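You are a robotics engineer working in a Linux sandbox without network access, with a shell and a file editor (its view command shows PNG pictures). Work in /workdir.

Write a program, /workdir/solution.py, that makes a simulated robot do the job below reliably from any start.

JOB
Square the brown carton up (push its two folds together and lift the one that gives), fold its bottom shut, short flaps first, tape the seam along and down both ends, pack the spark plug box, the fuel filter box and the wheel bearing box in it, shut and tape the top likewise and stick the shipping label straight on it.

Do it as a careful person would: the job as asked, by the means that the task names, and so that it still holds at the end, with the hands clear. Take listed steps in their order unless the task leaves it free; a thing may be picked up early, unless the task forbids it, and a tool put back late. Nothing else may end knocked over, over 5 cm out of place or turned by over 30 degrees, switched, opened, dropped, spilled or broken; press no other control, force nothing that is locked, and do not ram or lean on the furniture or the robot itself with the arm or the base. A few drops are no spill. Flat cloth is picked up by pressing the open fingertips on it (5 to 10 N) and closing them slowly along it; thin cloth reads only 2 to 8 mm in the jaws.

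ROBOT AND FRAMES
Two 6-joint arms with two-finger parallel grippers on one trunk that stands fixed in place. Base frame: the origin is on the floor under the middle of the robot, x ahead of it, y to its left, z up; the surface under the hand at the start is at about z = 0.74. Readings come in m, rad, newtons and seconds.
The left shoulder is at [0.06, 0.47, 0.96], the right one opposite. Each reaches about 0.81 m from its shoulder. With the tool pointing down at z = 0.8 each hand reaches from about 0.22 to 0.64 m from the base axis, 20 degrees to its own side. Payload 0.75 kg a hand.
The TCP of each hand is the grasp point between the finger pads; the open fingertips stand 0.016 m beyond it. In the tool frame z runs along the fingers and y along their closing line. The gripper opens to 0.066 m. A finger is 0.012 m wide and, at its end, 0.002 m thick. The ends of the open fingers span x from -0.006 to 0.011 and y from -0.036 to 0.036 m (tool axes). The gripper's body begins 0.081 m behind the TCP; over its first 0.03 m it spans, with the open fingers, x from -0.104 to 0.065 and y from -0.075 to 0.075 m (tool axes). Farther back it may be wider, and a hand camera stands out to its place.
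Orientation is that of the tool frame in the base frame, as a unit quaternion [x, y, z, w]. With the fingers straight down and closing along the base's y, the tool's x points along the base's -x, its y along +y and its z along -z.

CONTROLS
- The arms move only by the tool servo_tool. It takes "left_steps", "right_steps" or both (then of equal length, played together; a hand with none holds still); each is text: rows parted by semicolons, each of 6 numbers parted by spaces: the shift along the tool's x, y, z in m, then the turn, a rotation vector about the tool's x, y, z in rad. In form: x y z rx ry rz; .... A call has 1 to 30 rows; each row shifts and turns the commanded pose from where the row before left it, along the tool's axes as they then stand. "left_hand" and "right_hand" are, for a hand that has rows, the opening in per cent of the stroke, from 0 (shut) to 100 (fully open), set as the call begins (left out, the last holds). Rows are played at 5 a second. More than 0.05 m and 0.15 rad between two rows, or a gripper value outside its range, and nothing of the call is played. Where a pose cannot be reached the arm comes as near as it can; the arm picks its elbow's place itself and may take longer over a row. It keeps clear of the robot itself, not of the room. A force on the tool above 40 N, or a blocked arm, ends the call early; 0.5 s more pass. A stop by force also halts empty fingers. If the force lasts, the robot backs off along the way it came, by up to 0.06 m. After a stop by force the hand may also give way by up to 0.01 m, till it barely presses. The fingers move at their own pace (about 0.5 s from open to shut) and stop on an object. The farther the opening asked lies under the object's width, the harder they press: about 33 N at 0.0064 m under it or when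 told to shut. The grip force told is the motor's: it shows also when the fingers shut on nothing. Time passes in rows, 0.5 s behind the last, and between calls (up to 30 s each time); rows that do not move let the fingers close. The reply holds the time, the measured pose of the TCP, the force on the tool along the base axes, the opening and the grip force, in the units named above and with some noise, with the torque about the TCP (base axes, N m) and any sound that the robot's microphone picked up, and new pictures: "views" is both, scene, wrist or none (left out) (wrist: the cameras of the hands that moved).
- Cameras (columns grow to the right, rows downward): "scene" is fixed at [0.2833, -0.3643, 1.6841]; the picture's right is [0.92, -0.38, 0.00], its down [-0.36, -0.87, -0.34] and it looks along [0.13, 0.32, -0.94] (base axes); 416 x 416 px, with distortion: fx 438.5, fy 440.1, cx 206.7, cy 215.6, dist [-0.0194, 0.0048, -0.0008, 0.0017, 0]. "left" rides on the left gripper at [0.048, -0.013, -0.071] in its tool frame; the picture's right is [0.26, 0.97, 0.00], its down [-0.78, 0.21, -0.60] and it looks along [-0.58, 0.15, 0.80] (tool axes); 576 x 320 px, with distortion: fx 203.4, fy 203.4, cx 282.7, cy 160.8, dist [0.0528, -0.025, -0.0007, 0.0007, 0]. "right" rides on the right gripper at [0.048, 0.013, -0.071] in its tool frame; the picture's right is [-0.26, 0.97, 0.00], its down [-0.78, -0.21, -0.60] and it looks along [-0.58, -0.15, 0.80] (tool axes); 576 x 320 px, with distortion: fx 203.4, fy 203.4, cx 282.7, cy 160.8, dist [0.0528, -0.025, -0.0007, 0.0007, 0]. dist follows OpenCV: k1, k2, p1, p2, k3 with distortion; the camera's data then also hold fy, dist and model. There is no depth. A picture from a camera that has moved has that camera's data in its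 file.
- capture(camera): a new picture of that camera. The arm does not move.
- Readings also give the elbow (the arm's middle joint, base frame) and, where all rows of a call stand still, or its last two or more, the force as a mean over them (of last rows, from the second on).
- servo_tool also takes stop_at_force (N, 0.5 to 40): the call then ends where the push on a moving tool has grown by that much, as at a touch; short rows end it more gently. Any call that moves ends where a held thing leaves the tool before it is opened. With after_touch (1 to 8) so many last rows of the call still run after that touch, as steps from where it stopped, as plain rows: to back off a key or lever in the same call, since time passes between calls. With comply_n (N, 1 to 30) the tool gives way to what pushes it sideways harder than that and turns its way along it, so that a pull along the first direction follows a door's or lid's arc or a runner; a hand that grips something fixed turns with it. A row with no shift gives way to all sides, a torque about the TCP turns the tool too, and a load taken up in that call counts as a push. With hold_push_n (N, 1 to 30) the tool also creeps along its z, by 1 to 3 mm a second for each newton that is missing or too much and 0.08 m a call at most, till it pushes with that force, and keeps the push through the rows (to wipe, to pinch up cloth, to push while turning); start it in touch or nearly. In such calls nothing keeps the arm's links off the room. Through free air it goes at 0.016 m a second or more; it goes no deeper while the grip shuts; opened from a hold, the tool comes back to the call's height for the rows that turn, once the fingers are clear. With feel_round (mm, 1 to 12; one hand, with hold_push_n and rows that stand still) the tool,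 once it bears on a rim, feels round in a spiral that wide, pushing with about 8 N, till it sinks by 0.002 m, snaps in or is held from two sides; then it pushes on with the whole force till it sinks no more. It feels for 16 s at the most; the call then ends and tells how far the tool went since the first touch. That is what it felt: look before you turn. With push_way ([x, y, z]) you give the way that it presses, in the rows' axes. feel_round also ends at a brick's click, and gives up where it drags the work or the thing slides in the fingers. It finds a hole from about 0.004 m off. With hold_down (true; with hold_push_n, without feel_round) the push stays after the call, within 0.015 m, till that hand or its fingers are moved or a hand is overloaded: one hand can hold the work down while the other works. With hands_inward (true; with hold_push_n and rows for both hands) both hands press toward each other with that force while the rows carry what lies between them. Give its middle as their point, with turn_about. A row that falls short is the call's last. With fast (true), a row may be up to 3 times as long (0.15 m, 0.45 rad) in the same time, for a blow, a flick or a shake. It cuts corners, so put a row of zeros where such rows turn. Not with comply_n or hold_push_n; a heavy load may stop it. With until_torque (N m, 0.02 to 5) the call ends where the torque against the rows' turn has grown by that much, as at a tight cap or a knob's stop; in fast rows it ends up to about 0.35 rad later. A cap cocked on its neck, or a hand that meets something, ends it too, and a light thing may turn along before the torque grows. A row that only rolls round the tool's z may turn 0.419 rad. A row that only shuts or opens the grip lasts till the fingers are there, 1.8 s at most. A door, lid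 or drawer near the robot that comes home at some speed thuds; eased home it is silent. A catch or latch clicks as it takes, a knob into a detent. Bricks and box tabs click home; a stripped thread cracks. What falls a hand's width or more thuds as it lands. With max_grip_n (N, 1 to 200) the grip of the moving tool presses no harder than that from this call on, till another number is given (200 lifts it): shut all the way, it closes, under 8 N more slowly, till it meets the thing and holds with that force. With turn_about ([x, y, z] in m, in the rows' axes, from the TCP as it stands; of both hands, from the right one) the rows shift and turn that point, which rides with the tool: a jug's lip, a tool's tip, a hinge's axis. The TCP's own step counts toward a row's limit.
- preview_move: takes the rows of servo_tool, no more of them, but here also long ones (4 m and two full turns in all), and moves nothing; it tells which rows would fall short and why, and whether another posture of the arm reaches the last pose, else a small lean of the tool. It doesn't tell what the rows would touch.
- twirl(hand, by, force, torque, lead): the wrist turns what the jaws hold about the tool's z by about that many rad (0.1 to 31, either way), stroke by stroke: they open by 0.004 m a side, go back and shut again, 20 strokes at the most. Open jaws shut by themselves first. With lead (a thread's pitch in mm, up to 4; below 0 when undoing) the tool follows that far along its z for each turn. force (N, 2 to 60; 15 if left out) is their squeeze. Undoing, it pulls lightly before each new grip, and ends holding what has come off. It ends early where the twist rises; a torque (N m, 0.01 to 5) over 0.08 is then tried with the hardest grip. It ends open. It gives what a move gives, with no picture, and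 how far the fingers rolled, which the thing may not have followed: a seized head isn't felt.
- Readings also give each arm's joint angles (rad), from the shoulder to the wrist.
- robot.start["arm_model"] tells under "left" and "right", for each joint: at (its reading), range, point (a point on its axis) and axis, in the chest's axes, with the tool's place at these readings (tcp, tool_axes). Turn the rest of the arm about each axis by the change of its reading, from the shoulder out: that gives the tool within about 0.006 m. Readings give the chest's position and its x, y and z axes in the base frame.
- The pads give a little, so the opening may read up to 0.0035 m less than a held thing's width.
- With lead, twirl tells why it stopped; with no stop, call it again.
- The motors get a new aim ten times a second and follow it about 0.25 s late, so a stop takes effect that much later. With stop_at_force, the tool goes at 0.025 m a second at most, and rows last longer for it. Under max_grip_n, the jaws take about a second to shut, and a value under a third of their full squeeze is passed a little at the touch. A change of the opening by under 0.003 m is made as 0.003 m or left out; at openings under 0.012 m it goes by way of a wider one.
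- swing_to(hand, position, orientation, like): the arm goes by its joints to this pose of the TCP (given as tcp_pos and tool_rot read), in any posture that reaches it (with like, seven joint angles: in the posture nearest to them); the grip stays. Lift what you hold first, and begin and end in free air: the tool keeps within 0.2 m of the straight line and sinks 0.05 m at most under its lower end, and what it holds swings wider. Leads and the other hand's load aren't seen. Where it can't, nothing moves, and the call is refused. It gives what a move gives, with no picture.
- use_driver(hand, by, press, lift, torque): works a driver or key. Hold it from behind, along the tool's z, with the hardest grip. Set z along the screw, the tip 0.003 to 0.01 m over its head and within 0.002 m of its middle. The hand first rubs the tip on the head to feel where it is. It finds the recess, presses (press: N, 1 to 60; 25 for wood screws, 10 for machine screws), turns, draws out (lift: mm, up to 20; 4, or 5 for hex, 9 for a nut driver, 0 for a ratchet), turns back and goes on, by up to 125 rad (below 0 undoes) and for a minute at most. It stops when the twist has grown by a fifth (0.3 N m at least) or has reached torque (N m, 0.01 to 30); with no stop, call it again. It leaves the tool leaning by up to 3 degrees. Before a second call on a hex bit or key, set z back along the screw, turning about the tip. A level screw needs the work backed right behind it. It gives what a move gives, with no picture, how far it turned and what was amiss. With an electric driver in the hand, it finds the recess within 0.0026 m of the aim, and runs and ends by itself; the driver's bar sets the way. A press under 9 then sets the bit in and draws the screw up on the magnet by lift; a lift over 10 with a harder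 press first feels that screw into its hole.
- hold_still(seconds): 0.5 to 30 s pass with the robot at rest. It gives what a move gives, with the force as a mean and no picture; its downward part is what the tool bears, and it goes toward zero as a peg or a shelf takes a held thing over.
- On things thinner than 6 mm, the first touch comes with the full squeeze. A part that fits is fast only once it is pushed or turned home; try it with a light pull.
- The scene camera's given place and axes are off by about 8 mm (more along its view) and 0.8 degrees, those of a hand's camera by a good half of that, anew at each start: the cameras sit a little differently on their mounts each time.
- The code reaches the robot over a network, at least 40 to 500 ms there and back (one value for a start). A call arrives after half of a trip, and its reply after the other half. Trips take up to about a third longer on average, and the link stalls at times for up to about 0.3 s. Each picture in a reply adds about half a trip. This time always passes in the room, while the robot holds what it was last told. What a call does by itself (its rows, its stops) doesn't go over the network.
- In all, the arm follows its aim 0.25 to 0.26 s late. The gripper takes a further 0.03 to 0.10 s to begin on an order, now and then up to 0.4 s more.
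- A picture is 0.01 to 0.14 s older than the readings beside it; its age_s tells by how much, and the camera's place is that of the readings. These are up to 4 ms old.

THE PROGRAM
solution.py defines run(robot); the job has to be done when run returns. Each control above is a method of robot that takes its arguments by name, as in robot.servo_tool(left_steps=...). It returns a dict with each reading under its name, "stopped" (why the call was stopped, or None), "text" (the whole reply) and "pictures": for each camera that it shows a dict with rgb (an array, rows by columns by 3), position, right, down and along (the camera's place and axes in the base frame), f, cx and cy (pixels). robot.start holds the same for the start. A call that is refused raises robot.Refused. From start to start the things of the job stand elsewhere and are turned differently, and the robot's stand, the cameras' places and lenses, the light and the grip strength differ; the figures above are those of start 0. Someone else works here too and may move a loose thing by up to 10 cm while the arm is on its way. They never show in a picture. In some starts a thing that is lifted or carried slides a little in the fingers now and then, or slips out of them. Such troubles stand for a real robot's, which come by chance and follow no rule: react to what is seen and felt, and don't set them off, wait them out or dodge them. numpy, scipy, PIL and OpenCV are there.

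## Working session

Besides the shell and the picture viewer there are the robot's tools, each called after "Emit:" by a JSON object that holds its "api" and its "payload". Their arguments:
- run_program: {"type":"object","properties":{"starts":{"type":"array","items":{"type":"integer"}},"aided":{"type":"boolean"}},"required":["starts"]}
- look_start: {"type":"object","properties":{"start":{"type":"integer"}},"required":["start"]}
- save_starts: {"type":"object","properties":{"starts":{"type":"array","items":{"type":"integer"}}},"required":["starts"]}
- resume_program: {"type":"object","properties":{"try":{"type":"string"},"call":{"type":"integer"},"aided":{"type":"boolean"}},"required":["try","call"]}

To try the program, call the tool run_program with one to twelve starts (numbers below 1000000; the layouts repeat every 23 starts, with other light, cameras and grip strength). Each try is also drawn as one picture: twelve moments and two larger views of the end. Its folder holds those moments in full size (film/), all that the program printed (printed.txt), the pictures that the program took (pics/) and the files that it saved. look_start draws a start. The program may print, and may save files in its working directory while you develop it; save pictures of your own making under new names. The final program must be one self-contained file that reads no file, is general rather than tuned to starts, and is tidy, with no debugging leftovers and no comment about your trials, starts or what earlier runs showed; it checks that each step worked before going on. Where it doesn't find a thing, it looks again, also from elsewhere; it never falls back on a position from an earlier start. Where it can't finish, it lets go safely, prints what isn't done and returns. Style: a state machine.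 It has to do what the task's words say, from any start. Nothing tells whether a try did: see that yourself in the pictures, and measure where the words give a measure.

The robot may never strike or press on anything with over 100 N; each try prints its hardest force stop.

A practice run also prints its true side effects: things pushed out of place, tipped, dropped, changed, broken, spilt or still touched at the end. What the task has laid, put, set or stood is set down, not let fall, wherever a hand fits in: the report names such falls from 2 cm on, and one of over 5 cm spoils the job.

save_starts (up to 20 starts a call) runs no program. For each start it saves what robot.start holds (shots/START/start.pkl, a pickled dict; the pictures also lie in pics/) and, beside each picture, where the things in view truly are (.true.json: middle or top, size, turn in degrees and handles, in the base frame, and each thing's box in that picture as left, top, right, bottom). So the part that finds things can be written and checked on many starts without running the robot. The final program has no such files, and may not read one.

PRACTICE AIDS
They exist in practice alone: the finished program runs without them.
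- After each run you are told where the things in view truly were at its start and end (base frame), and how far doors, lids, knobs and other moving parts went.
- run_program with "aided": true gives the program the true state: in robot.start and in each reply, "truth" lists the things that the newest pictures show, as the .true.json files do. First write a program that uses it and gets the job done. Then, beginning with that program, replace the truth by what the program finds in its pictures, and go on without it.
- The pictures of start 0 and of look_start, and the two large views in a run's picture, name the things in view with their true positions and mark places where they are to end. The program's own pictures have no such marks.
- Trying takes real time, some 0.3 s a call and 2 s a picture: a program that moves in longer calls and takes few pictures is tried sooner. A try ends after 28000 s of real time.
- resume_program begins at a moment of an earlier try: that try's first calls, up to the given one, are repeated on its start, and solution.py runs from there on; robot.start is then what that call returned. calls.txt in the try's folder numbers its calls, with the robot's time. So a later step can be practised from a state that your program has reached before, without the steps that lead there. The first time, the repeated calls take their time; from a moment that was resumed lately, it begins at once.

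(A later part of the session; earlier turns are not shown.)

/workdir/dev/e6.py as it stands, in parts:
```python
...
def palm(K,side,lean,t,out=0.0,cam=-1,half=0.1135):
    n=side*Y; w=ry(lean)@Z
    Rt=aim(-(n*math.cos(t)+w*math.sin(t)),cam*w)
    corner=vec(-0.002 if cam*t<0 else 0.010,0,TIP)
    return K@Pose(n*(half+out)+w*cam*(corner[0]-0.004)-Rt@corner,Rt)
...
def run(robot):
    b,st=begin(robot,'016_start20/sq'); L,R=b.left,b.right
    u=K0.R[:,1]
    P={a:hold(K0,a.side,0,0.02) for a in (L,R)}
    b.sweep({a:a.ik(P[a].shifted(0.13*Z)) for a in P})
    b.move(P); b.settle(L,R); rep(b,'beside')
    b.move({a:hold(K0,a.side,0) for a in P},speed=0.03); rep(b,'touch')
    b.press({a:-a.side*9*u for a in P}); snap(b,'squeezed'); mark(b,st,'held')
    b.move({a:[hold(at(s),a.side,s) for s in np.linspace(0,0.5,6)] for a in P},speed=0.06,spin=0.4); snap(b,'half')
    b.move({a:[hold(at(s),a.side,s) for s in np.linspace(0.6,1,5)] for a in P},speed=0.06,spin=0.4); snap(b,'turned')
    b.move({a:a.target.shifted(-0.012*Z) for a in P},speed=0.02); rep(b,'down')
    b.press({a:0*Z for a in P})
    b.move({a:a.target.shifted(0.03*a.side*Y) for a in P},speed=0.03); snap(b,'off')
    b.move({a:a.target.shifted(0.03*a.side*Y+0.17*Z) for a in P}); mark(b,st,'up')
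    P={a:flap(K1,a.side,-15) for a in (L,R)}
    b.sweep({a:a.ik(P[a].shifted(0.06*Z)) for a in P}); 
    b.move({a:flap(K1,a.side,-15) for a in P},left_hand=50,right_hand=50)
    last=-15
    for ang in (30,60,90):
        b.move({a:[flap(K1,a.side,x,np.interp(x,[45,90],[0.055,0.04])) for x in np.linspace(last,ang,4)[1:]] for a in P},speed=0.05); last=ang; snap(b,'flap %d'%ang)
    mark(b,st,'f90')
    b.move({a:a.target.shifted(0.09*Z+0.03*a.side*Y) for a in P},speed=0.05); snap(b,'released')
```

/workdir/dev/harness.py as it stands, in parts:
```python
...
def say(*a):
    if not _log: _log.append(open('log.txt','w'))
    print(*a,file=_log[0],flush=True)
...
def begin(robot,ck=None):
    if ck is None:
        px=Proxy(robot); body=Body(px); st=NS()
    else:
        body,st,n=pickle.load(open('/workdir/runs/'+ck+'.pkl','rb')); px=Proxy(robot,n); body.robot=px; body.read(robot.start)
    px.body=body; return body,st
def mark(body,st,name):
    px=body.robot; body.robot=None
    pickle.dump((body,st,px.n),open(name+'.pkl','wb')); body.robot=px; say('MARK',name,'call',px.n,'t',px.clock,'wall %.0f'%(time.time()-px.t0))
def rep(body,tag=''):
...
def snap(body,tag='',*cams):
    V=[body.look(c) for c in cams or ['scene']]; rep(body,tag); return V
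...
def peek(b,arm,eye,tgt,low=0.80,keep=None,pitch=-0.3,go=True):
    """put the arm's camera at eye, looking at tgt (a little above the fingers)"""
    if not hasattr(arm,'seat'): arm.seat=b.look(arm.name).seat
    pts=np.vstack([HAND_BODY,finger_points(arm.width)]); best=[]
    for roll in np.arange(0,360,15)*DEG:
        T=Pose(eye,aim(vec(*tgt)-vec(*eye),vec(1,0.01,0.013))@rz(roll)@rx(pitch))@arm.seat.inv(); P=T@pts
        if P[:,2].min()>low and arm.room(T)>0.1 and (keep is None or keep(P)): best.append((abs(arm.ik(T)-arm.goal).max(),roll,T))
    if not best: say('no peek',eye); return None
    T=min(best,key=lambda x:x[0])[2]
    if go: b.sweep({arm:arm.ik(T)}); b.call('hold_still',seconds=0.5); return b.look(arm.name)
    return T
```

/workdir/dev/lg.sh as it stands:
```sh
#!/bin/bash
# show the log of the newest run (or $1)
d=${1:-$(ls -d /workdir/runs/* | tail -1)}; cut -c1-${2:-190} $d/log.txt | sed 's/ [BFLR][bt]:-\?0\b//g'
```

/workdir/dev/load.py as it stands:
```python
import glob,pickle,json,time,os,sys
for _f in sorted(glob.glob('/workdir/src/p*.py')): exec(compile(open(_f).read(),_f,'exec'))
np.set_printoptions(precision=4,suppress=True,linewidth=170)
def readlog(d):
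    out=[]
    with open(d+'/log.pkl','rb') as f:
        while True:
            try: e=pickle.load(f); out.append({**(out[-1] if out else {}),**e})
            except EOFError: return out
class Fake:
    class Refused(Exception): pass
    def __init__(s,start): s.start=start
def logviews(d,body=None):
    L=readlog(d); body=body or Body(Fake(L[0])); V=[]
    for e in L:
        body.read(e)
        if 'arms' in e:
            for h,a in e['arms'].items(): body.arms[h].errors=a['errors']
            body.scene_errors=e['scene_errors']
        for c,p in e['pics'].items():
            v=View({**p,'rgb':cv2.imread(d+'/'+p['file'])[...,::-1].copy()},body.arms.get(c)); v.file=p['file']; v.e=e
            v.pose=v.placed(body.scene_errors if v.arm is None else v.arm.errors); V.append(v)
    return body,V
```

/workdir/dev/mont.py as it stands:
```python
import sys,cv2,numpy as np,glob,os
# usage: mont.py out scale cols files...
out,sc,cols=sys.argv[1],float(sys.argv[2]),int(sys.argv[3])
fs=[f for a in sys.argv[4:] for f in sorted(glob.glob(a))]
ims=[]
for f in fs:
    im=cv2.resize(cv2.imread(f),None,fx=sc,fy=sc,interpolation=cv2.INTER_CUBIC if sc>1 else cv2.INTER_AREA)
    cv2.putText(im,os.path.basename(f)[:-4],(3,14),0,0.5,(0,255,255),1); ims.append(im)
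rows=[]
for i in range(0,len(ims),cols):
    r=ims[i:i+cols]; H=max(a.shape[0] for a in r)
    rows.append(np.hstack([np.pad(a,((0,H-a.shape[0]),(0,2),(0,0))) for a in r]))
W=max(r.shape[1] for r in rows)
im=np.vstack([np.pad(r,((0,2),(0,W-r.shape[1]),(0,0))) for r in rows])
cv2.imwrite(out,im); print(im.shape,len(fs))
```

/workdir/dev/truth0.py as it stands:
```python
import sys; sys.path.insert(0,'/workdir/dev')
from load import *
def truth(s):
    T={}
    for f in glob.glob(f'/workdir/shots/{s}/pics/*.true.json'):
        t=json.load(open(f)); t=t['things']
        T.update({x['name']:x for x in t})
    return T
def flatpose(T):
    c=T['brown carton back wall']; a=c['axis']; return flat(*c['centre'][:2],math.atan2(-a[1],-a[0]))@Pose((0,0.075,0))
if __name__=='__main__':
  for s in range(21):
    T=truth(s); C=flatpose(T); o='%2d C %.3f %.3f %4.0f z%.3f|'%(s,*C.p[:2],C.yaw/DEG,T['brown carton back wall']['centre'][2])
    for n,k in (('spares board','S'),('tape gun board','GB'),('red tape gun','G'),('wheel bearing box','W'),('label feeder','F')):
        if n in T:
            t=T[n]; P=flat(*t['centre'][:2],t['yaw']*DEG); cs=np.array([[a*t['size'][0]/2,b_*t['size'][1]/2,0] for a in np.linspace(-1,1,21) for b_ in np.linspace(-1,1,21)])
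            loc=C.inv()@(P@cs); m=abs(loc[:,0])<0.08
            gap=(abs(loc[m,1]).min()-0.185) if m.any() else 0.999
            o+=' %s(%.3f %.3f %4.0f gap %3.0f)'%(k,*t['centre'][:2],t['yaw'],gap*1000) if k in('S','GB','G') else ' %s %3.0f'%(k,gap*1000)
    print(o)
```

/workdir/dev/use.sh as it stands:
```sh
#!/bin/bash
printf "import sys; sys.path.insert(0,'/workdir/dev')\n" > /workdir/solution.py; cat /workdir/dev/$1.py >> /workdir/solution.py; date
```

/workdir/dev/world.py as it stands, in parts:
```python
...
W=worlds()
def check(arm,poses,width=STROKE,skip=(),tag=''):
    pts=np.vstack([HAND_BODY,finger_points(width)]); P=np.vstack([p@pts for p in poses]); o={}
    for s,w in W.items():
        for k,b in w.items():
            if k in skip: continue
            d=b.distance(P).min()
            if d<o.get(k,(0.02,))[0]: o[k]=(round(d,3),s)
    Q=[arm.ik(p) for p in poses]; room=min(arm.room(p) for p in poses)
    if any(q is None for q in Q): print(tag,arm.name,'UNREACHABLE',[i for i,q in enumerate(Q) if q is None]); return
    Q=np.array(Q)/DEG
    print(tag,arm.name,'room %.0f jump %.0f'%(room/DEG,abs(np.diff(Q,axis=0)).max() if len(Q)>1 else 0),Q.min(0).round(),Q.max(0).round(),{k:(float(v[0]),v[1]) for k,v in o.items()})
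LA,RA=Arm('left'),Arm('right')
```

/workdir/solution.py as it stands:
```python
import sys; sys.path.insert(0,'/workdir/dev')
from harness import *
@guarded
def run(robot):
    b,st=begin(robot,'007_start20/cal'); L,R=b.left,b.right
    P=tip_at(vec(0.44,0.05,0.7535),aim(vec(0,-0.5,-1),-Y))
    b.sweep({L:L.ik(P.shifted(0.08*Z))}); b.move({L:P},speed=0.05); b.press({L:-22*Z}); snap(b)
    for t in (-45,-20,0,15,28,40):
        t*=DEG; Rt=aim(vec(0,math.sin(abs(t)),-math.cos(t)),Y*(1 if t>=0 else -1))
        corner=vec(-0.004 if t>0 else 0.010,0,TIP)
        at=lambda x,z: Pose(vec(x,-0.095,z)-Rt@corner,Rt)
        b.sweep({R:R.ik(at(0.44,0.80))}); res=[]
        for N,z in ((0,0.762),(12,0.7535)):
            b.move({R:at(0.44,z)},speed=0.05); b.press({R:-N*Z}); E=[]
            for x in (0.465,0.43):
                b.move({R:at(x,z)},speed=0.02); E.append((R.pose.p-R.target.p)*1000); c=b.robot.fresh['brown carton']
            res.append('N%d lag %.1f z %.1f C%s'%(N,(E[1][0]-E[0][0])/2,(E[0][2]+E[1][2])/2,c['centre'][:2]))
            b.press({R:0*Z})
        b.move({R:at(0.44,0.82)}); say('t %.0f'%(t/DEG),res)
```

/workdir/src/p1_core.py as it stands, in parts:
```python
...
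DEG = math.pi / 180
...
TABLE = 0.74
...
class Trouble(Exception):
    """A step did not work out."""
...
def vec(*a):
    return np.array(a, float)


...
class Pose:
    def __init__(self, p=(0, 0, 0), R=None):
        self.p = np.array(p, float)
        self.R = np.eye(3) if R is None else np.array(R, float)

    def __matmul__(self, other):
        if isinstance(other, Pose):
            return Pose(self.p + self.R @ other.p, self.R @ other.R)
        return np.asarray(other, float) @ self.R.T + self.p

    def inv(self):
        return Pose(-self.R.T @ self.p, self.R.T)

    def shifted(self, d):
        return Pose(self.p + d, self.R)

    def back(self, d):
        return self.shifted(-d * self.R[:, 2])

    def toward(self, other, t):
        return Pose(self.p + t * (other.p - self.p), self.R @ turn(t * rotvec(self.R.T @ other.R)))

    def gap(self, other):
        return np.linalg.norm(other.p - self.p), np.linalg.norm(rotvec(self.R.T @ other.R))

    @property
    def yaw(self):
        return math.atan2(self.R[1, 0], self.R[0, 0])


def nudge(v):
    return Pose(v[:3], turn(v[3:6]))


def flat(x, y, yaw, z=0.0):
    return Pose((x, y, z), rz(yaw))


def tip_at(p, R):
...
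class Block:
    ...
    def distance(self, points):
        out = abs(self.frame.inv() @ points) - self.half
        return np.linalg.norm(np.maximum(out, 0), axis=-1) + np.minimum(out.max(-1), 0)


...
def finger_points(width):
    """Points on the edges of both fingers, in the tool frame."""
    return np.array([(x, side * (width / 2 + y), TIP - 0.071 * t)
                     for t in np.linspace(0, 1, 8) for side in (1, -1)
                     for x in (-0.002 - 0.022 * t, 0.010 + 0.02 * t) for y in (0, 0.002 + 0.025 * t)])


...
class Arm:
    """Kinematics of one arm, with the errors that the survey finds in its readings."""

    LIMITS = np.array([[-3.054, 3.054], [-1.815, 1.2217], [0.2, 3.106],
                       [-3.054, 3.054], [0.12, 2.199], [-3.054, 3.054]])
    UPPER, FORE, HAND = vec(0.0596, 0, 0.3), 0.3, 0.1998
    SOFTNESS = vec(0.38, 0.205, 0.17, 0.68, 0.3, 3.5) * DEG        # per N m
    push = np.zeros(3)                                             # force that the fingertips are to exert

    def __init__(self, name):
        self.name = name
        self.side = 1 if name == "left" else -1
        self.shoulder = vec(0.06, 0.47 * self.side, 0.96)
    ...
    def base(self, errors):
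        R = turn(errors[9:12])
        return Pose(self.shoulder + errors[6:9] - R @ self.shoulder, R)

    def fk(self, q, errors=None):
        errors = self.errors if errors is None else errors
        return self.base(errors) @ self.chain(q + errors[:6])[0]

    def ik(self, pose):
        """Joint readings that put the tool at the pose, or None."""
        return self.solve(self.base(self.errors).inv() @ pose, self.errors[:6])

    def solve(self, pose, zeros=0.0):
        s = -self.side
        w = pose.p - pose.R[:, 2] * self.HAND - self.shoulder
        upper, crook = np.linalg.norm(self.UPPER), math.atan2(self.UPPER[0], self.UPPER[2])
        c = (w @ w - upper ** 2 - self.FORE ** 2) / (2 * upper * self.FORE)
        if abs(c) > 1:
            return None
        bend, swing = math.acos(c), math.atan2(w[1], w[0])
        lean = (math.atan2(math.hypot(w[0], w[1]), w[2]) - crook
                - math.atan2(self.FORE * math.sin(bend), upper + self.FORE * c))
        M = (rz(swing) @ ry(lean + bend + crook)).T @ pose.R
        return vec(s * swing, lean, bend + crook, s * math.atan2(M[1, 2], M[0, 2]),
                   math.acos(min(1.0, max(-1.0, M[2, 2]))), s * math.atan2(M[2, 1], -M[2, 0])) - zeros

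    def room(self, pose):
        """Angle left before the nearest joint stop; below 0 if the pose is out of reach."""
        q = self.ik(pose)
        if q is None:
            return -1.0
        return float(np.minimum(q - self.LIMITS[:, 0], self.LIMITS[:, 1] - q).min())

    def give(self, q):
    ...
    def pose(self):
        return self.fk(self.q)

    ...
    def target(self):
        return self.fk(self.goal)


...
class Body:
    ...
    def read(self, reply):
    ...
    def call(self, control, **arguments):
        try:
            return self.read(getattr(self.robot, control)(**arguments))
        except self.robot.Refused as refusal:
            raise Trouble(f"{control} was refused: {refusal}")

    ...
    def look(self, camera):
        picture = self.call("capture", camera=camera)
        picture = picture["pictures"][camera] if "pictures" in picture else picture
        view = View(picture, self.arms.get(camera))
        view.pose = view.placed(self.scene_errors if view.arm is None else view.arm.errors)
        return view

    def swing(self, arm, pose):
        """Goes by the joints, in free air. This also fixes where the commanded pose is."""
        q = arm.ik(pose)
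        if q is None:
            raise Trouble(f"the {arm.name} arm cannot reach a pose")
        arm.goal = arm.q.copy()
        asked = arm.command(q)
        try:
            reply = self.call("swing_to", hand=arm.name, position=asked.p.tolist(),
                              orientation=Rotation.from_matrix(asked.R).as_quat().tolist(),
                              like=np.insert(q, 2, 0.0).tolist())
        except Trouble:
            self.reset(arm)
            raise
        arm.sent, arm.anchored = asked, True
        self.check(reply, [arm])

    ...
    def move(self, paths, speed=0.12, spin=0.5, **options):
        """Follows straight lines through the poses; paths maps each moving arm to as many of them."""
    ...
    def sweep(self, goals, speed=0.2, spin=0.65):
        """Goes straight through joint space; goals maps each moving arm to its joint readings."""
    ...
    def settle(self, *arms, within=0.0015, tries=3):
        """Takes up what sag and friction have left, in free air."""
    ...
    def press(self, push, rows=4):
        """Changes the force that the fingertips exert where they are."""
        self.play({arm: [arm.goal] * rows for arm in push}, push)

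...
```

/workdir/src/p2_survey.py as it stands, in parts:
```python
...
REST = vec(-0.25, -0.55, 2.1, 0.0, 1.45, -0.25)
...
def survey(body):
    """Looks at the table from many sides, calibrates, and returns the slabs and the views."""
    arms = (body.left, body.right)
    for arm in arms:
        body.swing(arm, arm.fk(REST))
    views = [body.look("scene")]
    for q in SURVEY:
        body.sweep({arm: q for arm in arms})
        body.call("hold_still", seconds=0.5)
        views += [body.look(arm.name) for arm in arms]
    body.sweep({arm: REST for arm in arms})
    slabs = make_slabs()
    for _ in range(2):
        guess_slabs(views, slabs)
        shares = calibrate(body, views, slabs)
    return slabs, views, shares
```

```bash
cd /workdir
cat > dev/e7.py <<'E'
from e6 import palm
from harness import *
def tube(b):
    T=b.robot.truth; l,r=(vec(*T['brown carton %s wall'%n]['centre']) for n in ('left','right')); d=l-r
    return flat(*((l+r)/2)[:2],math.atan2(-d[0],d[1]),TABLE+0.078)
def rel(b):
    T=b.robot.fresh
    return np.array([(a.pose@vec(0.004,0,TIP)-vec(*T['brown carton %s wall'%a.name]['centre']))*1000 if 'brown carton %s wall'%a.name in T else np.full(3,np.nan) for a in (b.left,b.right)])
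@guarded
def run(robot):
    b,st=begin(robot,'016_start20/sq'); L,R=b.left,b.right; P=(L,R); off=Pose((0,0,0.025)); snap(b)
    for sl,sr,w,F in (((-55,28,-1),(-55,28,-1),100,18),((60,15,-1),(125,-20,-1),100,9),((60,15,-1),(125,-20,-1),100,18),((60,15,-1),(125,-33,-1),100,12),((60,15,-1),(125,-45,-1),100,12),((125,-45,-1),(125,-20,-1),100,12),((60,15,-1),(125,-45,-1),30,12),((60,15,-1),(125,-45,-1),0,12)):
        K=tube(b); K=Pose(K.p,rz(0)); S={L:sl,R:sr}
        H=lambda K,a,out: palm(K@off,a.side,S[a][0]*DEG,S[a][1]*DEG,out,S[a][2])
        b.sweep({a:a.ik(H(K,a,0.03).shifted(0.15*Z)) for a in P})
        b.move({a:H(K,a,0.02) for a in P},left_hand=w,right_hand=w); b.move({a:H(K,a,0) for a in P},speed=0.03)
        b.press({a:-a.side*F*Y for a in P}); r0=rel(b); rep(b,'%s %s w%d F%d'%(sl,sr,w,F))
        b.move({a:H(K.shifted(0.022*Z+vec(-0.005,0.005,0)),a,0) for a in P},speed=0.04); b.call('hold_still',seconds=1); r1=rel(b); rep(b,'   lifted'); say('      rel',r0.round().tolist(),'slip',(r1-r0).round().tolist())
        b.move({a:H(K.shifted(vec(-0.005,0.005,0)),a,0) for a in P},speed=0.04); b.press({a:0*Z for a in P})
        b.move({a:[H(K,a,0.03),H(K,a,0.03).shifted(0.15*Z)] for a in P}); b.look('scene')
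E
dev/use.sh e7
```

```text
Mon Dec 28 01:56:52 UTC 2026
```

Emit:
{"api": "resume_program", "payload": {"try": "016_start20", "call": 97, "aided": true}}

```text
start 20: the program ran to its end; ended at 179 s after 15 calls; force stops 1, the hardest at 60 N; side effects: pk label is still touched; picture: runs/031_start20/film.png
truly, at the start (base frame, m): brown carton middle [0.465, 0.105, 0.742], turned -90.0 degrees; spark plug box middle [0.355, -0.325, 0.759], turned -90.0 degrees; brown carton inside top [0.42, 0.105, 0.818], turned -90.0 degrees; fuel filter box middle [0.43, -0.35, 0.763], turned -90.0 degrees; wheel bearing box middle [0.435, -0.24, 0.758], turned -90.0 degrees; shipping label middle [0.56, -0.315, 0.821], turned -90.0 degrees; spares board middle [0.48, -0.295, 0.743], turned -90.0 degrees; label feeder middle [0.586, -0.315, 0.783], turned -90.0 degrees; brown carton left bottom flap middle [0.38, 0.14, 0.748], turned to 0.0 degrees (shut 90.0, open 0.0); brown carton front bottom flap middle [0.376, 0.105, 0.742], turned to 0.0 degrees (shut 90.0, open 0.0); brown carton left wall middle [0.465, 0.14, 0.748], turned to 2.0 degrees (shut 90.0, open 0.0); brown carton back bottom flap middle [0.376, -0.045, 0.751], turned to 0.0 degrees (shut 90.0, open 0.0); brown carton back wall middle [0.465, -0.045, 0.751], turned to 178.0 degrees (shut 90.0, open 0.0); brown carton right bottom flap middle [0.38, -0.08, 0.744], turned to -0.0 degrees (shut 90.0, open 0.0); brown carton left top flap middle [0.55, 0.14, 0.748], turned to 0.0 degrees (shut 90.0, open 0.0); brown carton front top flap middle [0.554, 0.105, 0.742], turned to 0.0 degrees (shut 90.0, open 0.0)
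truly, at the end (base frame, m): brown carton middle [0.46, -0.013, 0.742], turned -91.0 degrees; brown carton inside top [0.416, -0.013, 0.818], turned -91.0 degrees; wheel bearing box middle [0.438, -0.239, 0.758], turned -90.0 degrees; shipping label middle [0.563, -0.314, 0.821], turned -90.0 degrees; brown carton left wall middle [0.461, 0.087, 0.818], turned to 81.0 degrees (shut 90.0, open 0.0); brown carton right wall middle [0.459, -0.137, 0.818], turned to 81.0 degrees (shut 90.0, open 0.0); brown carton left top flap middle [0.546, 0.086, 0.818], turned to 0.0 degrees (shut 90.0, open 0.0); brown carton left bottom flap middle [0.376, 0.088, 0.818], turned to 0.0 degrees (shut 90.0, open 0.0); brown carton right top flap middle [0.544, -0.138, 0.817], turned to -0.0 degrees (shut 90.0, open 0.0); brown carton right bottom flap middle [0.374, -0.136, 0.817], turned to -0.0 degrees (shut 90.0, open 0.0); brown carton back wall middle [0.46, -0.037, 0.894], turned to 99.0 degrees (shut 90.0, open 0.0); brown carton back top flap middle [0.549, -0.038, 0.894], turned to 0.0 degrees (shut 90.0, open 0.0); brown carton back bottom flap middle [0.371, -0.035, 0.894], turned to 0.0 degrees (shut 90.0, open 0.0); spares board middle [0.483, -0.294, 0.743], turned -90.0 degrees; brown carton front top flap middle [0.549, -0.014, 0.742], turned to 0.5 degrees (shut 90.0, open 0.0); brown carton front bottom flap middle [0.371, -0.012, 0.742], turned to 0.1 degrees (shut 90.0, open 0.0)
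truly, parts that move: brown carton left bottom flap turns from 90 (shut) to 0 (open) degrees: 0 at the start, 0 to 0 on the way, 0 at the end; brown carton front bottom flap turns from 90 (shut) to 0 (open) degrees: 0 at the start, 0 to 0.1 on the way, 0.1 at the end; brown carton left wall turns from 90 (shut) to 0 (open) degrees: 2 at the start, 2 to 89.9 on the way, 81 at the end; brown carton back bottom flap turns from 90 (shut) to 0 (open) degrees: 0 at the start, 0 to 0 on the way, 0 at the end; brown carton back wall turns from 90 (shut) to 0 (open) degrees: 178 at the start, 90.1 to 178 on the way, 99 at the end; brown carton right bottom flap turns from 90 (shut) to 0 (open) degrees: -0 at the start, -0 to -0 on the way, -0 at the end; brown carton left top flap turns from 90 (shut) to 0 (open) degrees: 0 at the start, 0 to 0 on the way, 0 at the end; brown carton front top flap turns from 90 (shut) to 0 (open) degrees: 0 at the start, 0 to 0.5 on the way, 0.5 at the end
```

```bash
cd /workdir; dev/lg.sh | sed 's/F\[[^]]*\] w[0-9]*//g'
```

```text
98  l e[-1, 1, 1]  r e[1, -1, 4]  |  Bw:100 Lw:80 Rw:80 C[0.465, -0.003, 0.742] y-91 t0
103 (-55, 28, -1) (-55, 28, -1) w100 F18 l e[0, -2, 1]  r e[3, 1, 1]  |  Bw:91 Lw:89 Rw:89 C[0.466, -0.017, 0.742] y-90 
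105    lifted l e[-5, -4, -3]  r e[0, -1, -2]  |  Bw:91 Lw:89 Rw:89 C[0.456, -0.013, 0.76] y-90 t0
      rel [[-2.0, 4.0, 26.0], [3.0, -1.0, 26.0]] slip [[-0.0, -0.0, 0.0], [0.0, -1.0, -0.0]]
  #112 stops so far: 1, the hardest at 60 N
  #112 stopped in row 7 (right hand): the force on the tool passed its limit at 60 N (the readings are from after the stop); the commanded pose is now the measured one
in run
    try: f(robot)
         ~^^^^^^^
  File "solution.py", line 17, in run
    b.move({a:H(K,a,0.02) for a in P},left_hand=w,right_hand=w); b.move({a:H(K,a,0) for a in P},speed=0.03)
    ~~~~~~^^^^^^^^^^^^^^^^^^^^^^^^^^^^^^^^^^^^^^^^^^^^^^^^^^^^^
  File "/workdir/src/p1_core.py", line 397, in move
    self.play(joints, **options)
    ~~~~~~~~~^^^^^^^^^^^^^^^^^^^
  File "/workdir/src/p1_core.py", line 379, in play
    self.check(self.call("servo_tool", views="none", **texts, **options), joints)
    ~~~~~~~~~~^^^^^^^^^^^^^^^^^^^^^^^^^^^^^^^^^^^^^^^^^^^^^^^^^^^^^^^^^^^^^^^^^^^
  File "/workdir/src/p1_core.py", line 356, in check
    raise Trouble(f"the move was stopped: {reply['stopped']}")
load.Trouble: the move was stopped: stopped in row 7 (right hand): the force on the tool passed its limit at 60 N (the readings are from after the stop); the commanded pose is now the measur
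```

```bash
cd /workdir; python3 - <<'E'
s=open('dev/e7.py').read()
s=s.replace("from harness import *","from harness import *\nfrom world import W\ndef clear(poses):\n    pts=np.vstack([HAND_BODY,finger_points(STROKE)]); return min(o.distance(np.vstack([p@pts for p in poses])).min() for o in W[20].values())")
s=s.replace("        b.sweep({a:a.ik(H(K,a,0.03)","        c=clear([H(K,a,o) for a in P for o in (0,0.03)])\n        if c<0.008: say('skip',sl,sr,c); continue\n        b.sweep({a:a.ik(H(K,a,0.03)")
s=s.replace("        b.move({a:H(K.shifted(vec(-0.005,0.005,0)),a,0) for a in P},speed=0.04); b.press","        K=flat(0.41,0.035,0,K.p[2]); b.move({a:[H(K.shifted(0.022*Z),a,0),H(K,a,0)] for a in P},speed=0.04); b.press")
open('dev/e7.py','w').write(s)
E
dev/use.sh e7
```

```text
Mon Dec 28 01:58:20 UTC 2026
```

Emit:
{"api": "resume_program", "payload": {"try": "016_start20", "call": 97, "aided": true}}

```text
start 20: the program ran to its end; ended at 190 s after 22 calls; force stops 0; side effects: none; picture: runs/032_start20/film.png
truly, at the start (base frame, m): brown carton middle [0.465, 0.105, 0.742], turned -90.0 degrees; spark plug box middle [0.355, -0.325, 0.759], turned -90.0 degrees; brown carton inside top [0.42, 0.105, 0.818], turned -90.0 degrees; fuel filter box middle [0.43, -0.35, 0.763], turned -90.0 degrees; wheel bearing box middle [0.435, -0.24, 0.758], turned -90.0 degrees; shipping label middle [0.56, -0.315, 0.821], turned -90.0 degrees; spares board middle [0.48, -0.295, 0.743], turned -90.0 degrees; label feeder middle [0.586, -0.315, 0.783], turned -90.0 degrees; brown carton left bottom flap middle [0.38, 0.14, 0.748], turned to 0.0 degrees (shut 90.0, open 0.0); brown carton front bottom flap middle [0.376, 0.105, 0.742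], turned to 0.0 degrees (shut 90.0, open 0.0); brown carton left wall middle [0.465, 0.14, 0.748], turned to 2.0 degrees (shut 90.0, open 0.0); brown carton back bottom flap middle [0.376, -0.045, 0.751], turned to 0.0 degrees (shut 90.0, open 0.0); brown carton back wall middle [0.465, -0.045, 0.751], turned to 178.0 degrees (shut 90.0, open 0.0); brown carton right bottom flap middle [0.38, -0.08, 0.744], turned to -0.0 degrees (shut 90.0, open 0.0); brown carton left top flap middle [0.55, 0.14, 0.748], turned to 0.0 degrees (shut 90.0, open 0.0); brown carton front top flap middle [0.554, 0.105, 0.742], turned to 0.0 degrees (shut 90.0, open 0.0)
truly, at the end (base frame, m): brown carton middle [0.398, 0.039, 0.742], turned -86.0 degrees; spark plug box middle [0.355, -0.325, 0.759], turned -90.0 degrees; fuel filter box middle [0.43, -0.35, 0.763], turned -90.0 degrees; wheel bearing box middle [0.435, -0.24, 0.758], turned -90.0 degrees; shipping label middle [0.56, -0.315, 0.821], turned -90.0 degrees; brown carton back wall middle [0.4, 0.016, 0.894], turned to 99.0 degrees (shut 90.0, open 0.0); brown carton right wall middle [0.406, -0.084, 0.818], turned to 81.0 degrees (shut 90.0, open 0.0); brown carton left wall middle [0.392, 0.139, 0.818], turned to 81.0 degrees (shut 90.0, open 0.0); brown carton back top flap middle [0.489, 0.021, 0.894], turned to 0.0 degrees (shut 90.0, open 0.0); brown carton back bottom flap middle [0.311, 0.01, 0.894], turned to 0.0 degrees (shut 90.0, open 0.0); brown carton right top flap middle [0.491, -0.079, 0.817], turned to -0.0 degrees (shut 90.0, open 0.0); brown carton right bottom flap middle [0.321, -0.089, 0.817], turned to -0.0 degrees (shut 90.0, open 0.0); brown carton left top flap middle [0.477, 0.144, 0.818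], turned to 0.0 degrees (shut 90.0, open 0.0); brown carton left bottom flap middle [0.308, 0.134, 0.818], turned to 0.0 degrees (shut 90.0, open 0.0); red tape gun middle [0.479, 0.34, 0.775], turned 0.0 degrees; tape gun board middle [0.48, 0.34, 0.743], turned -90.0 degrees
truly, parts that move: brown carton left bottom flap turns from 90 (shut) to 0 (open) degrees: 0 at the start, 0 to 0 on the way, 0 at the end; brown carton front bottom flap turns from 90 (shut) to 0 (open) degrees: 0 at the start, 0 to 0.1 on the way, 0.1 at the end; brown carton left wall turns from 90 (shut) to 0 (open) degrees: 2 at the start, 2 to 90 on the way, 81 at the end; brown carton back bottom flap turns from 90 (shut) to 0 (open) degrees: 0 at the start, 0 to 0 on the way, 0 at the end; brown carton back wall turns from 90 (shut) to 0 (open) degrees: 178 at the start, 90 to 178 on the way, 99 at the end; brown carton right bottom flap turns from 90 (shut) to 0 (open) degrees: -0 at the start, -0 to -0 on the way, -0 at the end; brown carton left top flap turns from 90 (shut) to 0 (open) degrees: 0 at the start, 0 to 0 on the way, 0 at the end; brown carton front top flap turns from 90 (shut) to 0 (open) degrees: 0 at the start, 0 to 0.3 on the way, 0.3 at the end
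```

```bash
cd /workdir; dev/lg.sh | sed 's/F\[[^]]*\] w[0-9]*//g'
```

```text
98  l e[-1, 1, 1]  r e[1, -1, 4]  |  Bw:100 Lw:80 Rw:80 C[0.465, -0.003, 0.742] y-91 t0
103 (-55, 28, -1) (-55, 28, -1) w100 F18 l e[0, -2, 1]  r e[3, 1, 1]  |  Bw:91 Lw:89 Rw:89 C[0.465, -0.017, 0.742] y-90 
105    lifted l e[-4, -4, -2]  r e[0, 0, -1]  |  Bw:92 Lw:88 Rw:88 C[0.456, -0.012, 0.761] y-90 t1
      rel [[-1.0, 5.0, 25.0], [2.0, -1.0, 25.0]] slip [[1.0, -1.0, 1.0], [0.0, -0.0, 0.0]]
skip (60, 15, -1) (125, -20, -1) -0.00865923442425793
skip (60, 15, -1) (125, -20, -1) -0.00865923442425793
skip (60, 15, -1) (125, -33, -1) -0.00865923442425793
skip (60, 15, -1) (125, -45, -1) -0.00865923442425793
113 (125, -45, -1) (125, -20, -1) w100 F12 l e[-1, -2, -3]  r e[-1, 2, 1]  |  Bw:93 Lw:87 Rw:87 C[0.4, 0.025, 0.742
115    lifted l e[-4, -5, 0]  r e[-2, 2, 2]  |  Bw:97 Lw:83 Rw:83 C[0.397, 0.026, 0.753] y-89 t6
      rel [[12.0, 5.0, 22.0], [2.0, -1.0, 26.0]] slip [[-8.0, -1.0, 25.0], [0.0, 1.0, 1.0]]
skip (60, 15, -1) (125, -45, -1) -0.010049038736180411
skip (60, 15, -1) (125, -45, -1) -0.010049038736180411
```

```bash
cd /workdir
cat > dev/e6.py <<'E'
from harness import *
from world import W
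def clear(poses,width=STROKE):
    pts=np.vstack([HAND_BODY,finger_points(width)]); return min((o.distance(np.vstack([p@pts for p in poses])).min(),k) for k,o in W[20].items())
def palm(K,side,lean,t,out=0.0,cam=-1,half=0.1135):
    n=side*Y; w=ry(lean)@Z
    Rt=aim(-(n*math.cos(t)+w*math.sin(t)),cam*w)
    corner=vec(-0.002 if cam*t<0 else 0.010,0,TIP)
    return K@Pose(n*(half+out)+w*cam*(corner[0]-0.004)-Rt@corner,Rt)
K0=flat(0.41,0.005,0,TABLE+0.078); off=Pose((0,0,0.03))
K1=flat(0.42,0.02,0,TABLE+0.126)
def at(s):
    k=K0.toward(K1,min(1,2*s)); a=s*90*DEG
    k.p[2]=TABLE+0.078*math.cos(a)+0.126*math.sin(a)+0.02
    return k@Pose(R=ry(a))
def hold(K,side,s,out=0.0):
    return palm(K@off,side,55*DEG,np.interp(s,[0,0.3,1],[25,22,-15])*DEG,out)
def flap(K,side,a,r=0.055):
    a*=DEG; tilt=np.interp(a/DEG,[0,90,135],[45,20,10])*DEG
    Rt=aim(vec(0,-side*math.sin(tilt),-math.cos(tilt)),-side*Y)
    p=vec(0,side*0.11,0.0475)+r*vec(0,-side*math.sin(a),math.cos(a))+0.0035*vec(0,side*math.cos(a),math.sin(a))
    return K@Pose(p-Rt@vec(0.010 if a<tilt else 0.004,0,TIP),Rt)
def slip(b,K):
    T=b.robot.fresh; o=''
    for a,n in ((b.left,'left'),(b.right,'right')):
        t=T.get('brown carton %s wall'%n)
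        if t:
            c=vec(*t['centre']); tip=a.pose@vec(0.004,0,TIP); o+=' %s tip-wall %s'%(n,((tip-c)@K.R*1000).round())
    say('     ',o)
@guarded
def run(robot):
    b,st=begin(robot,'016_start20/sq'); L,R=b.left,b.right; P=(L,R); snap(b)
    K=flat(0.465,-0.016,0,TABLE+0.078); H=lambda K,a,out: palm(K@off,a.side,-55*DEG,28*DEG,out)
    b.sweep({a:a.ik(H(K,a,0.03).shifted(0.15*Z)) for a in P})
    b.move({a:H(K,a,0.02) for a in P}); b.move({a:H(K,a,0) for a in P},speed=0.03); b.press({a:-a.side*14*Y for a in P})
    b.move({a:[H(K.shifted(0.02*Z),a,0),H(K0.shifted(0.02*Z),a,0),H(K0,a,0)] for a in P},speed=0.04); b.press({a:0*Z for a in P})
    b.move({a:[H(K0,a,0.03),H(K0,a,0.03).shifted(0.15*Z)] for a in P}); snap(b,'carried')
    b.sweep({a:a.ik(hold(K0,a.side,0,0.02).shifted(0.15*Z)) for a in P}); mark(b,st,'carried')
    b.move({a:hold(K0,a.side,0,0.02) for a in P}); b.settle(L,R); rep(b,'beside')
    b.move({a:hold(K0,a.side,0) for a in P},speed=0.03); rep(b,'touch')
    b.press({a:-a.side*16*Y for a in P}); snap(b,'squeezed'); slip(b,K0); mark(b,st,'held')
    b.move({a:hold(at(0),a.side,0) for a in P},speed=0.04); rep(b,'lift'); slip(b,at(0))
    for s0 in np.arange(0,1,0.2):
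        b.move({a:[hold(at(s),a.side,s) for s in s0+vec(0.1,0.2)] for a in P},speed=0.06,spin=0.4); rep(b,'s %.1f'%(s0+0.2)); slip(b,at(s0+0.2))
        if abs(b.left.pose.p-b.left.target.p).max()>0.012: return
    snap(b,'turned')
    b.move({a:a.target.shifted(-0.02*Z) for a in P},speed=0.02); rep(b,'down')
    b.press({a:0*Z for a in P})
    b.move({a:a.target.shifted(0.03*a.side*Y) for a in P},speed=0.03); snap(b,'off')
    b.move({a:a.target.shifted(0.03*a.side*Y+0.17*Z) for a in P}); mark(b,st,'up')
E
cd dev; python3 - <<'E'
import world; from world import *
from e6 import *
for a in (LA,RA):
    check(a,[hold(K0,a.side,0,0.02).shifted(z*Z) for z in np.linspace(0.13,0,5)]+[hold(at(s),a.side,s) for s in np.linspace(0,1,11)]+[hold(at(1),a.side,1).shifted(0.03*a.side*Y-0.02*Z)])
    print(clear([hold(K0,a.side,0,0.02)]+[hold(at(s),a.side,s) for s in np.linspace(0,1,11)]+[hold(at(1),a.side,1).shifted(0.03*a.side*Y-0.02*Z)]))
E
cd ..; dev/use.sh e6
```

```text
 left room 25 jump 10 [ 15.  29.  87.  76.  64. -81.] [ 20.  45. 115. 107.  91.  -3.] {'handle': (-0.007, 5), 'roll': (-0.015, 1), 'roller': (-0.0, 4)}
(np.float64(-0.014946422998943672), 'roll')
 right room 23 jump 10 [ 19.  29.  85.  77.  61. -81.] [ 25.  47. 112. 112.  89.  -2.] {'feeder': (-0.033, 12), 'blue': (0.018, 10)}
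(np.float64(-0.007408396242233627), 'feeder')
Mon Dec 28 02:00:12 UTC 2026
```

```bash
cd /workdir/dev; cat > s1.py <<'E'
from world import *
from e6 import palm
import itertools
pts=np.vstack([HAND_BODY,finger_points(STROKE)])
def cl(poses,Ws=W):
    P=np.vstack([p@pts for p in poses]); return min((round(o.distance(P).min(),3),k,s) for s,w in Ws.items() for k,o in w.items())
K0=flat(0.41,0.02,0,TABLE+0.078); K1=flat(0.41,0.02,0,TABLE+0.126)@Pose(R=ry(90*DEG))
for l in list(range(-135,-44,15))+list(range(45,136,15)):
    res=[]
    off=Pose((-0.015,0,0.03))
    for K,i in ((K0,0),(K1,1)):
        o=[]
        for t in (-20,0,15,28):
            P={a:[palm(K@off,a.side,l*DEG,t*DEG,out) for out in (0,0.02)] for a in (LA,RA)}
            q=RA.ik(P[RA][0]); o.append((cl(P[LA]+P[RA]),t,None if q is None else (q/DEG).round()[3:].tolist()))
        res.append(max(o))
    print(l,[(float(r[0][0]),r[0][1],r[1],r[2]) for r in res])
E
python3 s1.py
```

```text
-135 [(-0.007, 'feeder', -20, [89.0, 73.0, 84.0]), (0.036, 'feeder', 28, [126.0, 46.0, 161.0])]
-120 [(-0.008, 'feeder', -20, [89.0, 79.0, 98.0]), (0.042, 'feeder', 28, [110.0, 44.0, -172.0])]
-105 [(-0.002, 'feeder', -20, [90.0, 84.0, 111.0]), (0.046, 'feeder', 28, [95.0, 47.0, -146.0])]
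-90 [(0.001, 'red', 28, [157.0, 81.0, 94.0]), (0.046, 'feeder', 28, [84.0, 53.0, -124.0])]
-75 [(0.002, 'handle', 28, [154.0, 70.0, 109.0]), (0.04, 'feeder', 28, [78.0, 61.0, -106.0])]
-60 [(0.012, 'handle', 28, [148.0, 60.0, 127.0]), (0.035, 'feeder', 28, [75.0, 69.0, -90.0])]
-45 [(0.029, 'roll', 28, [137.0, 51.0, 149.0]), (0.024, 'feeder', 28, [75.0, 77.0, -76.0])]
45 [(-0.003, 'feeder', 28, [79.0, 73.0, -86.0]), (-0.006, 'feeder', -20, [120.0, 56.0, -18.0])]
60 [(-0.006, 'feeder', 15, [95.0, 78.0, -85.0]), (-0.013, 'feeder', -20, [110.0, 55.0, 4.0])]
75 [(-0.001, 'feeder', 28, [82.0, 88.0, -61.0]), (-0.011, 'feeder', -20, [101.0, 56.0, 25.0])]
90 [(-0.002, 'feeder', 0, [114.0, 80.0, -69.0]), (-0.012, 'feeder', -20, [94.0, 59.0, 45.0])]
105 [(-0.013, 'feeder', -20, [140.0, 73.0, -66.0]), (-0.011, 'feeder', -20, [89.0, 64.0, 63.0])]
120 [(-0.015, 'feeder', -20, [135.0, 66.0, -48.0]), (0.001, 'feeder', -20, [86.0, 70.0, 79.0])]
135 [(-0.017, 'roll', -20, [129.0, 61.0, -29.0]), (0.009, 'feeder', -20, [85.0, 75.0, 94.0])]
```

```bash
cd /workdir; python3 - <<'E'
s=open('src/p1_core.py').read()
s=s.replace("""                       [-3.054, 3.054], [0.12, 2.199], [-3.054, 3.054]])""","""                       [-3.054, 3.054], [-1.83, 2.199], [-3.054, 3.054]])""")
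s=s.replace('''    def ik(self, pose):
        """Joint readings that put the tool at the pose, or None."""
        return self.solve(self.base(self.errors).inv() @ pose, self.errors[:6])

    def solve(self, pose, zeros=0.0):
        s = -self.side
''','''    @property
    def wrist(self):
        """The way that the wrist is bent: 1 or -1."""
        return 1 if self.goal is None or self.goal[4] > 0 else -1

    def ik(self, pose, wrist=None):
        """Joint readings that put the tool at the pose, or None."""
        q = self.solve(self.base(self.errors).inv() @ pose, wrist or self.wrist)
        return None if q is None else q - self.errors[:6]

    def solve(self, pose, wrist):
        s = -self.side
''')
s=s.replace('''        return vec(s * swing, lean, bend + crook, s * math.atan2(M[1, 2], M[0, 2]),
                   math.acos(min(1.0, max(-1.0, M[2, 2]))), s * math.atan2(M[2, 1], -M[2, 0])) - zeros

    def room(self, pose):
        """Angle left before the nearest joint stop; below 0 if the pose is out of reach."""
        q = self.ik(pose)
        if q is None:
            return -1.0
        return float(np.minimum(q - self.LIMITS[:, 0], self.LIMITS[:, 1] - q).min())
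''','''        return vec(s * swing, lean, bend + crook, s * math.atan2(wrist * M[1, 2], wrist * M[0, 2]),
                   wrist * math.acos(min(1.0, max(-1.0, M[2, 2]))), s * math.atan2(wrist * M[2, 1], -wrist * M[2, 0]))

    def room(self, pose, wrist=None):
        """Angle left before the nearest joint stop or a straight wrist; below 0 if the pose is out of reach."""
        q = self.ik(pose, wrist)
        if q is None:
            return -1.0
        return min(abs(q[4]) - 0.12, *(q - self.LIMITS[:, 0]), *(self.LIMITS[:, 1] - q))
''')
s=s.replace('''    def swing(self, arm, pose):
        """Goes by the joints, in free air. This also fixes where the commanded pose is."""
        q = arm.ik(pose)
        if q is None:
            raise Trouble(f"the {arm.name} arm cannot reach a pose")
        arm.goal''','''    def swing(self, arm, q):
        """Goes by the joints, in free air. This also fixes where the commanded pose is."""
        arm.goal''')
open('src/p1_core.py','w').write(s)
s=open('src/p2_survey.py').read(); s=s.replace("body.swing(arm, arm.fk(REST))","body.swing(arm, REST)"); open('src/p2_survey.py','w').write(s)
s=open('dev/world.py').read(); s=s.replace("tag=''):","tag='',wrist=1):").replace("arm.ik(p)","arm.ik(p,wrist)").replace("arm.room(p)","arm.room(p,wrist)"); open('dev/world.py','w').write(s)
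s=open('dev/e6.py').read()
s=s[:s.index('@guarded')]
s=s.replace("K0=flat(0.41,0.005,0,TABLE+0.078); off=Pose((0,0,0.03))","K0=flat(0.465,-0.016,0,TABLE+0.078); off=Pose((0,0,0.02))").replace("palm(K@off,side,55*DEG,np.interp(s,[0,0.3,1],[25,22,-15])*DEG,out)","palm(K@off,side,-55*DEG,27*DEG,out)")
s+='''@guarded
def run(robot):
    b,st=begin(robot,'016_start20/sq'); L,R=b.left,b.right; P=(L,R); snap(b)
    b.sweep({a:REST for a in P})
    b.sweep({a:a.ik(hold(K0,a.side,0,0.02).shifted(0.15*Z),-1) for a in P}); rep(b,'flipped'); say(L.q,L.goal,R.q,R.goal)
    if max(abs(a.q-a.goal).max() for a in P)>0.1: return
    b.move({a:hold(K0,a.side,0,0.02) for a in P}); b.settle(L,R); rep(b,'beside')
    b.move({a:hold(K0,a.side,0) for a in P},speed=0.03); rep(b,'touch')
    b.press({a:-a.side*15*Y for a in P}); snap(b,'squeezed'); slip(b,K0); mark(b,st,'held')
    b.move({a:hold(at(0),a.side,0) for a in P},speed=0.04); rep(b,'lift'); slip(b,at(0))
    for s0 in np.arange(0,1,0.2):
        b.move({a:[hold(at(s),a.side,s) for s in s0+vec(0.1,0.2)] for a in P},speed=0.06,spin=0.4); rep(b,'s %.1f'%(s0+0.2)); slip(b,at(s0+0.2))
        if abs(b.left.pose.p-b.left.target.p).max()>0.012: return
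    snap(b,'turned')
    b.move({a:a.target.shifted(-0.02*Z) for a in P},speed=0.02); rep(b,'down')
    b.press({a:0*Z for a in P})
    b.move({a:a.target.shifted(0.03*a.side*Y) for a in P},speed=0.03); snap(b,'off')
    b.move({a:a.target.shifted(0.03*a.side*Y+0.17*Z) for a in P}); mark(b,st,'up')
'''
open('dev/e6.py','w').write(s)
E
cd dev; python3 - <<'E'
import world; from world import *
from e6 import *
for a in (LA,RA):
    check(a,[hold(K0,a.side,0,0.02).shifted(z*Z) for z in np.linspace(0.15,0,5)]+[hold(at(s),a.side,s) for s in np.linspace(0,1,11)]+[hold(at(1),a.side,1).shifted(0.03*a.side*Y+z*Z) for z in (-0.02,0.15)],wrist=-1)
    q=a.ik(hold(K0,a.side,0,0.02).shifted(0.15*Z),-1); print([a.fk(REST+t*(q-REST)).p.round(2).tolist() for t in np.linspace(0,1,6)])
E
cd ..; dev/use.sh e6
```

```text
 left room 20 jump 24 [  14.   13.   86. -111.  -85.  -38.] [ 29.  39. 119. -49. -43. 110.] {}
[[0.28, 0.52, 1.06], [0.38, 0.54, 1.05], [0.48, 0.5, 1.05], [0.54, 0.4, 1.05], [0.54, 0.26, 1.03], [0.46, 0.13, 0.99]]
 right room 24 jump 24 [  19.   11.   83. -110.  -81.  -38.] [ 27.  41. 122. -53. -46. 113.] {'feeder': (-0.013, 12), 'blue': (0.017, 0)}
[[0.28, -0.52, 1.06], [0.38, -0.55, 1.05], [0.47, -0.52, 1.05], [0.54, -0.42, 1.05], [0.54, -0.29, 1.03], [0.46, -0.16, 0.99]]
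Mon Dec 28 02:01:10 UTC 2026
```

Emit:
{"api": "resume_program", "payload": {"try": "016_start20", "call": 97, "aided": true}}

```text
start 20: the program ran to its end; ended at 165 s after 12 calls; force stops 0; side effects: pk carton right is still touched; pk carton left is still touched; picture: runs/033_start20/film.png
truly, at the start (base frame, m): brown carton middle [0.465, 0.105, 0.742], turned -90.0 degrees; spark plug box middle [0.355, -0.325, 0.759], turned -90.0 degrees; brown carton inside top [0.42, 0.105, 0.818], turned -90.0 degrees; fuel filter box middle [0.43, -0.35, 0.763], turned -90.0 degrees; wheel bearing box middle [0.435, -0.24, 0.758], turned -90.0 degrees; shipping label middle [0.56, -0.315, 0.821], turned -90.0 degrees; spares board middle [0.48, -0.295, 0.743], turned -90.0 degrees; label feeder middle [0.586, -0.315, 0.783], turned -90.0 degrees; brown carton left bottom flap middle [0.38, 0.14, 0.748], turned to 0.0 degrees (shut 90.0, open 0.0); brown carton front bottom flap middle [0.376, 0.105, 0.742], turned to 0.0 degrees (shut 90.0, open 0.0); brown carton left wall middle [0.465, 0.14, 0.748], turned to 2.0 degrees (shut 90.0, open 0.0); brown carton back bottom flap middle [0.376, -0.045, 0.751], turned to 0.0 degrees (shut 90.0, open 0.0); brown carton back wall middle [0.465, -0.045, 0.751], turned to 178.0 degrees (shut 90.0, open 0.0); brown carton right bottom flap middle [0.38, -0.08, 0.744], turned to -0.0 degrees (shut 90.0, open 0.0); brown carton left top flap middle [0.55, 0.14, 0.748], turned to 0.0 degrees (shut 90.0, open 0.0); brown carton front top flap middle [0.554, 0.105, 0.742], turned to 0.0 degrees (shut 90.0, open 0.0)
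truly, at the end (base frame, m): brown carton middle [0.432, 0.011, 0.784], turned -83.0 degrees; brown carton right wall middle [0.446, -0.101, 0.902], turned to 60.3 degrees (shut 90.0, open 0.0); brown carton right bottom flap middle [0.362, -0.111, 0.901], turned to -0.0 degrees (shut 90.0, open 0.0); brown carton left wall middle [0.421, 0.105, 0.818], turned to 60.3 degrees (shut 90.0, open 0.0); brown carton right top flap middle [0.53, -0.09, 0.901], turned to -0.0 degrees (shut 90.0, open 0.0); brown carton left top flap middle [0.505, 0.115, 0.818], turned to 0.0 degrees (shut 90.0, open 0.0); brown carton back wall middle [0.434, -0.007, 0.936], turned to 119.7 degrees (shut 90.0, open 0.0); brown carton left bottom flap middle [0.336, 0.094, 0.818], turned to 0.0 degrees (shut 90.0, open 0.0); brown carton back bottom flap middle [0.346, -0.017, 0.936], turned to 0.1 degrees (shut 90.0, open 0.0); brown carton back top flap middle [0.523, 0.004, 0.936], turned to 0.1 degrees (shut 90.0, open 0.0); brown carton front top flap middle [0.52, 0.022, 0.784], turned to 1.2 degrees (shut 90.0, open 0.0); brown carton front bottom flap middle [0.344, 0.0, 0.784], turned to 1.2 degrees (shut 90.0, open 0.0); red tape gun middle [0.479, 0.34, 0.775], turned 0.0 degrees; tape gun board middle [0.48, 0.34, 0.743], turned -90.0 degrees; carton leaflet middle [0.785, -0.03, 0.873], turned -90.0 degrees
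truly, parts that move: brown carton left bottom flap turns from 90 (shut) to 0 (open) degrees: 0 at the start, 0 to 0 on the way, 0 at the end; brown carton front bottom flap turns from 90 (shut) to 0 (open) degrees: 0 at the start, 0 to 1.2 on the way, 1.2 at the end; brown carton left wall turns from 90 (shut) to 0 (open) degrees: 2 at the start, 2 to 89.8 on the way, 60.3 at the end; brown carton back bottom flap turns from 90 (shut) to 0 (open) degrees: 0 at the start, 0 to 0.1 on the way, 0.1 at the end; brown carton back wall turns from 90 (shut) to 0 (open) degrees: 178 at the start, 90.2 to 178 on the way, 119.7 at the end; brown carton right bottom flap turns from 90 (shut) to 0 (open) degrees: -0 at the start, -0 to -0 on the way, -0 at the end; brown carton left top flap turns from 90 (shut) to 0 (open) degrees: 0 at the start, 0 to 0 on the way, 0 at the end; brown carton front top flap turns from 90 (shut) to 0 (open) degrees: 0 at the start, 0 to 1.2 on the way, 1.2 at the end
```

```bash
cd /workdir; dev/lg.sh | sed 's/F\[[^]]*\] w[0-9]*//g'; d=$(ls -d runs/* | tail -1); python3 dev/mont.py v/a.png 0.8 4 "$d/p01*_scene.png"
```

```text
98  l e[-1, 1, 1]  r e[1, -1, 4]  |  Bw:100 Lw:80 Rw:80 C[0.465, -0.003, 0.742] y-91 t0
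100 flipped l e[0, -1, 3]  r e[1, 0, 0]  |  Bw:100 Lw:80 Rw:80 C[0.465, -0.003, 0.742] y-91 t0
[ 0.449  0.211  2.046 -1.124 -0.782 -0.148] [ 0.4461  0.2163  2.0484 -1.1233 -0.7877 -0.1567] [ 0.368  0.204  2.075 -1.258 -0.82  -0.14 ] [ 0.3703  0.2026  2.0773 -1.2552 -0.8163 -0.1435]
104 beside l e[-1, -1, 0]  r e[-1, 1, 0]  |  Bw:100 Lw:80 Rw:80 C[0.465, -0.003, 0.742] y-91 t0
105 touch l e[3, 3, -1]  r e[3, -2, 0]  |  Bw:98 Lw:82 Rw:82 C[0.467, -0.005, 0.742] y-91 t0
107 squeezed l e[1, -1, -1]  r e[1, 2, 0]  |  Bw:90 Lw:90 Rw:90 C[0.465, -0.018, 0.742] y-90 t0
       left tip-wall [-0.  5. 18.] right tip-wall [ 2. -1. 20.]
MARK held call 107 t 161.2 wall 16
108 lift l e[-2, -2, -4]  r e[-1, 1, -3]  |  Bw:90 Lw:90 Rw:90 C[0.462, -0.018, 0.759] y-90 t0
       left tip-wall [-1.  4. 19.] right tip-wall [ 2. -1. 20.]
109 s 0.2 l e[-12, -15, 2]  r e[-11, 15, 2]  |  Bw:120 Fb:1 Ft:1 Lw:60 Rw:60 C[0.432, 0.01, 0.784] y-83 t22
       left tip-wall [-5. -6. 79.] right tip-wall [-1. -2. -8.]
(335, 335, 3) 1
```

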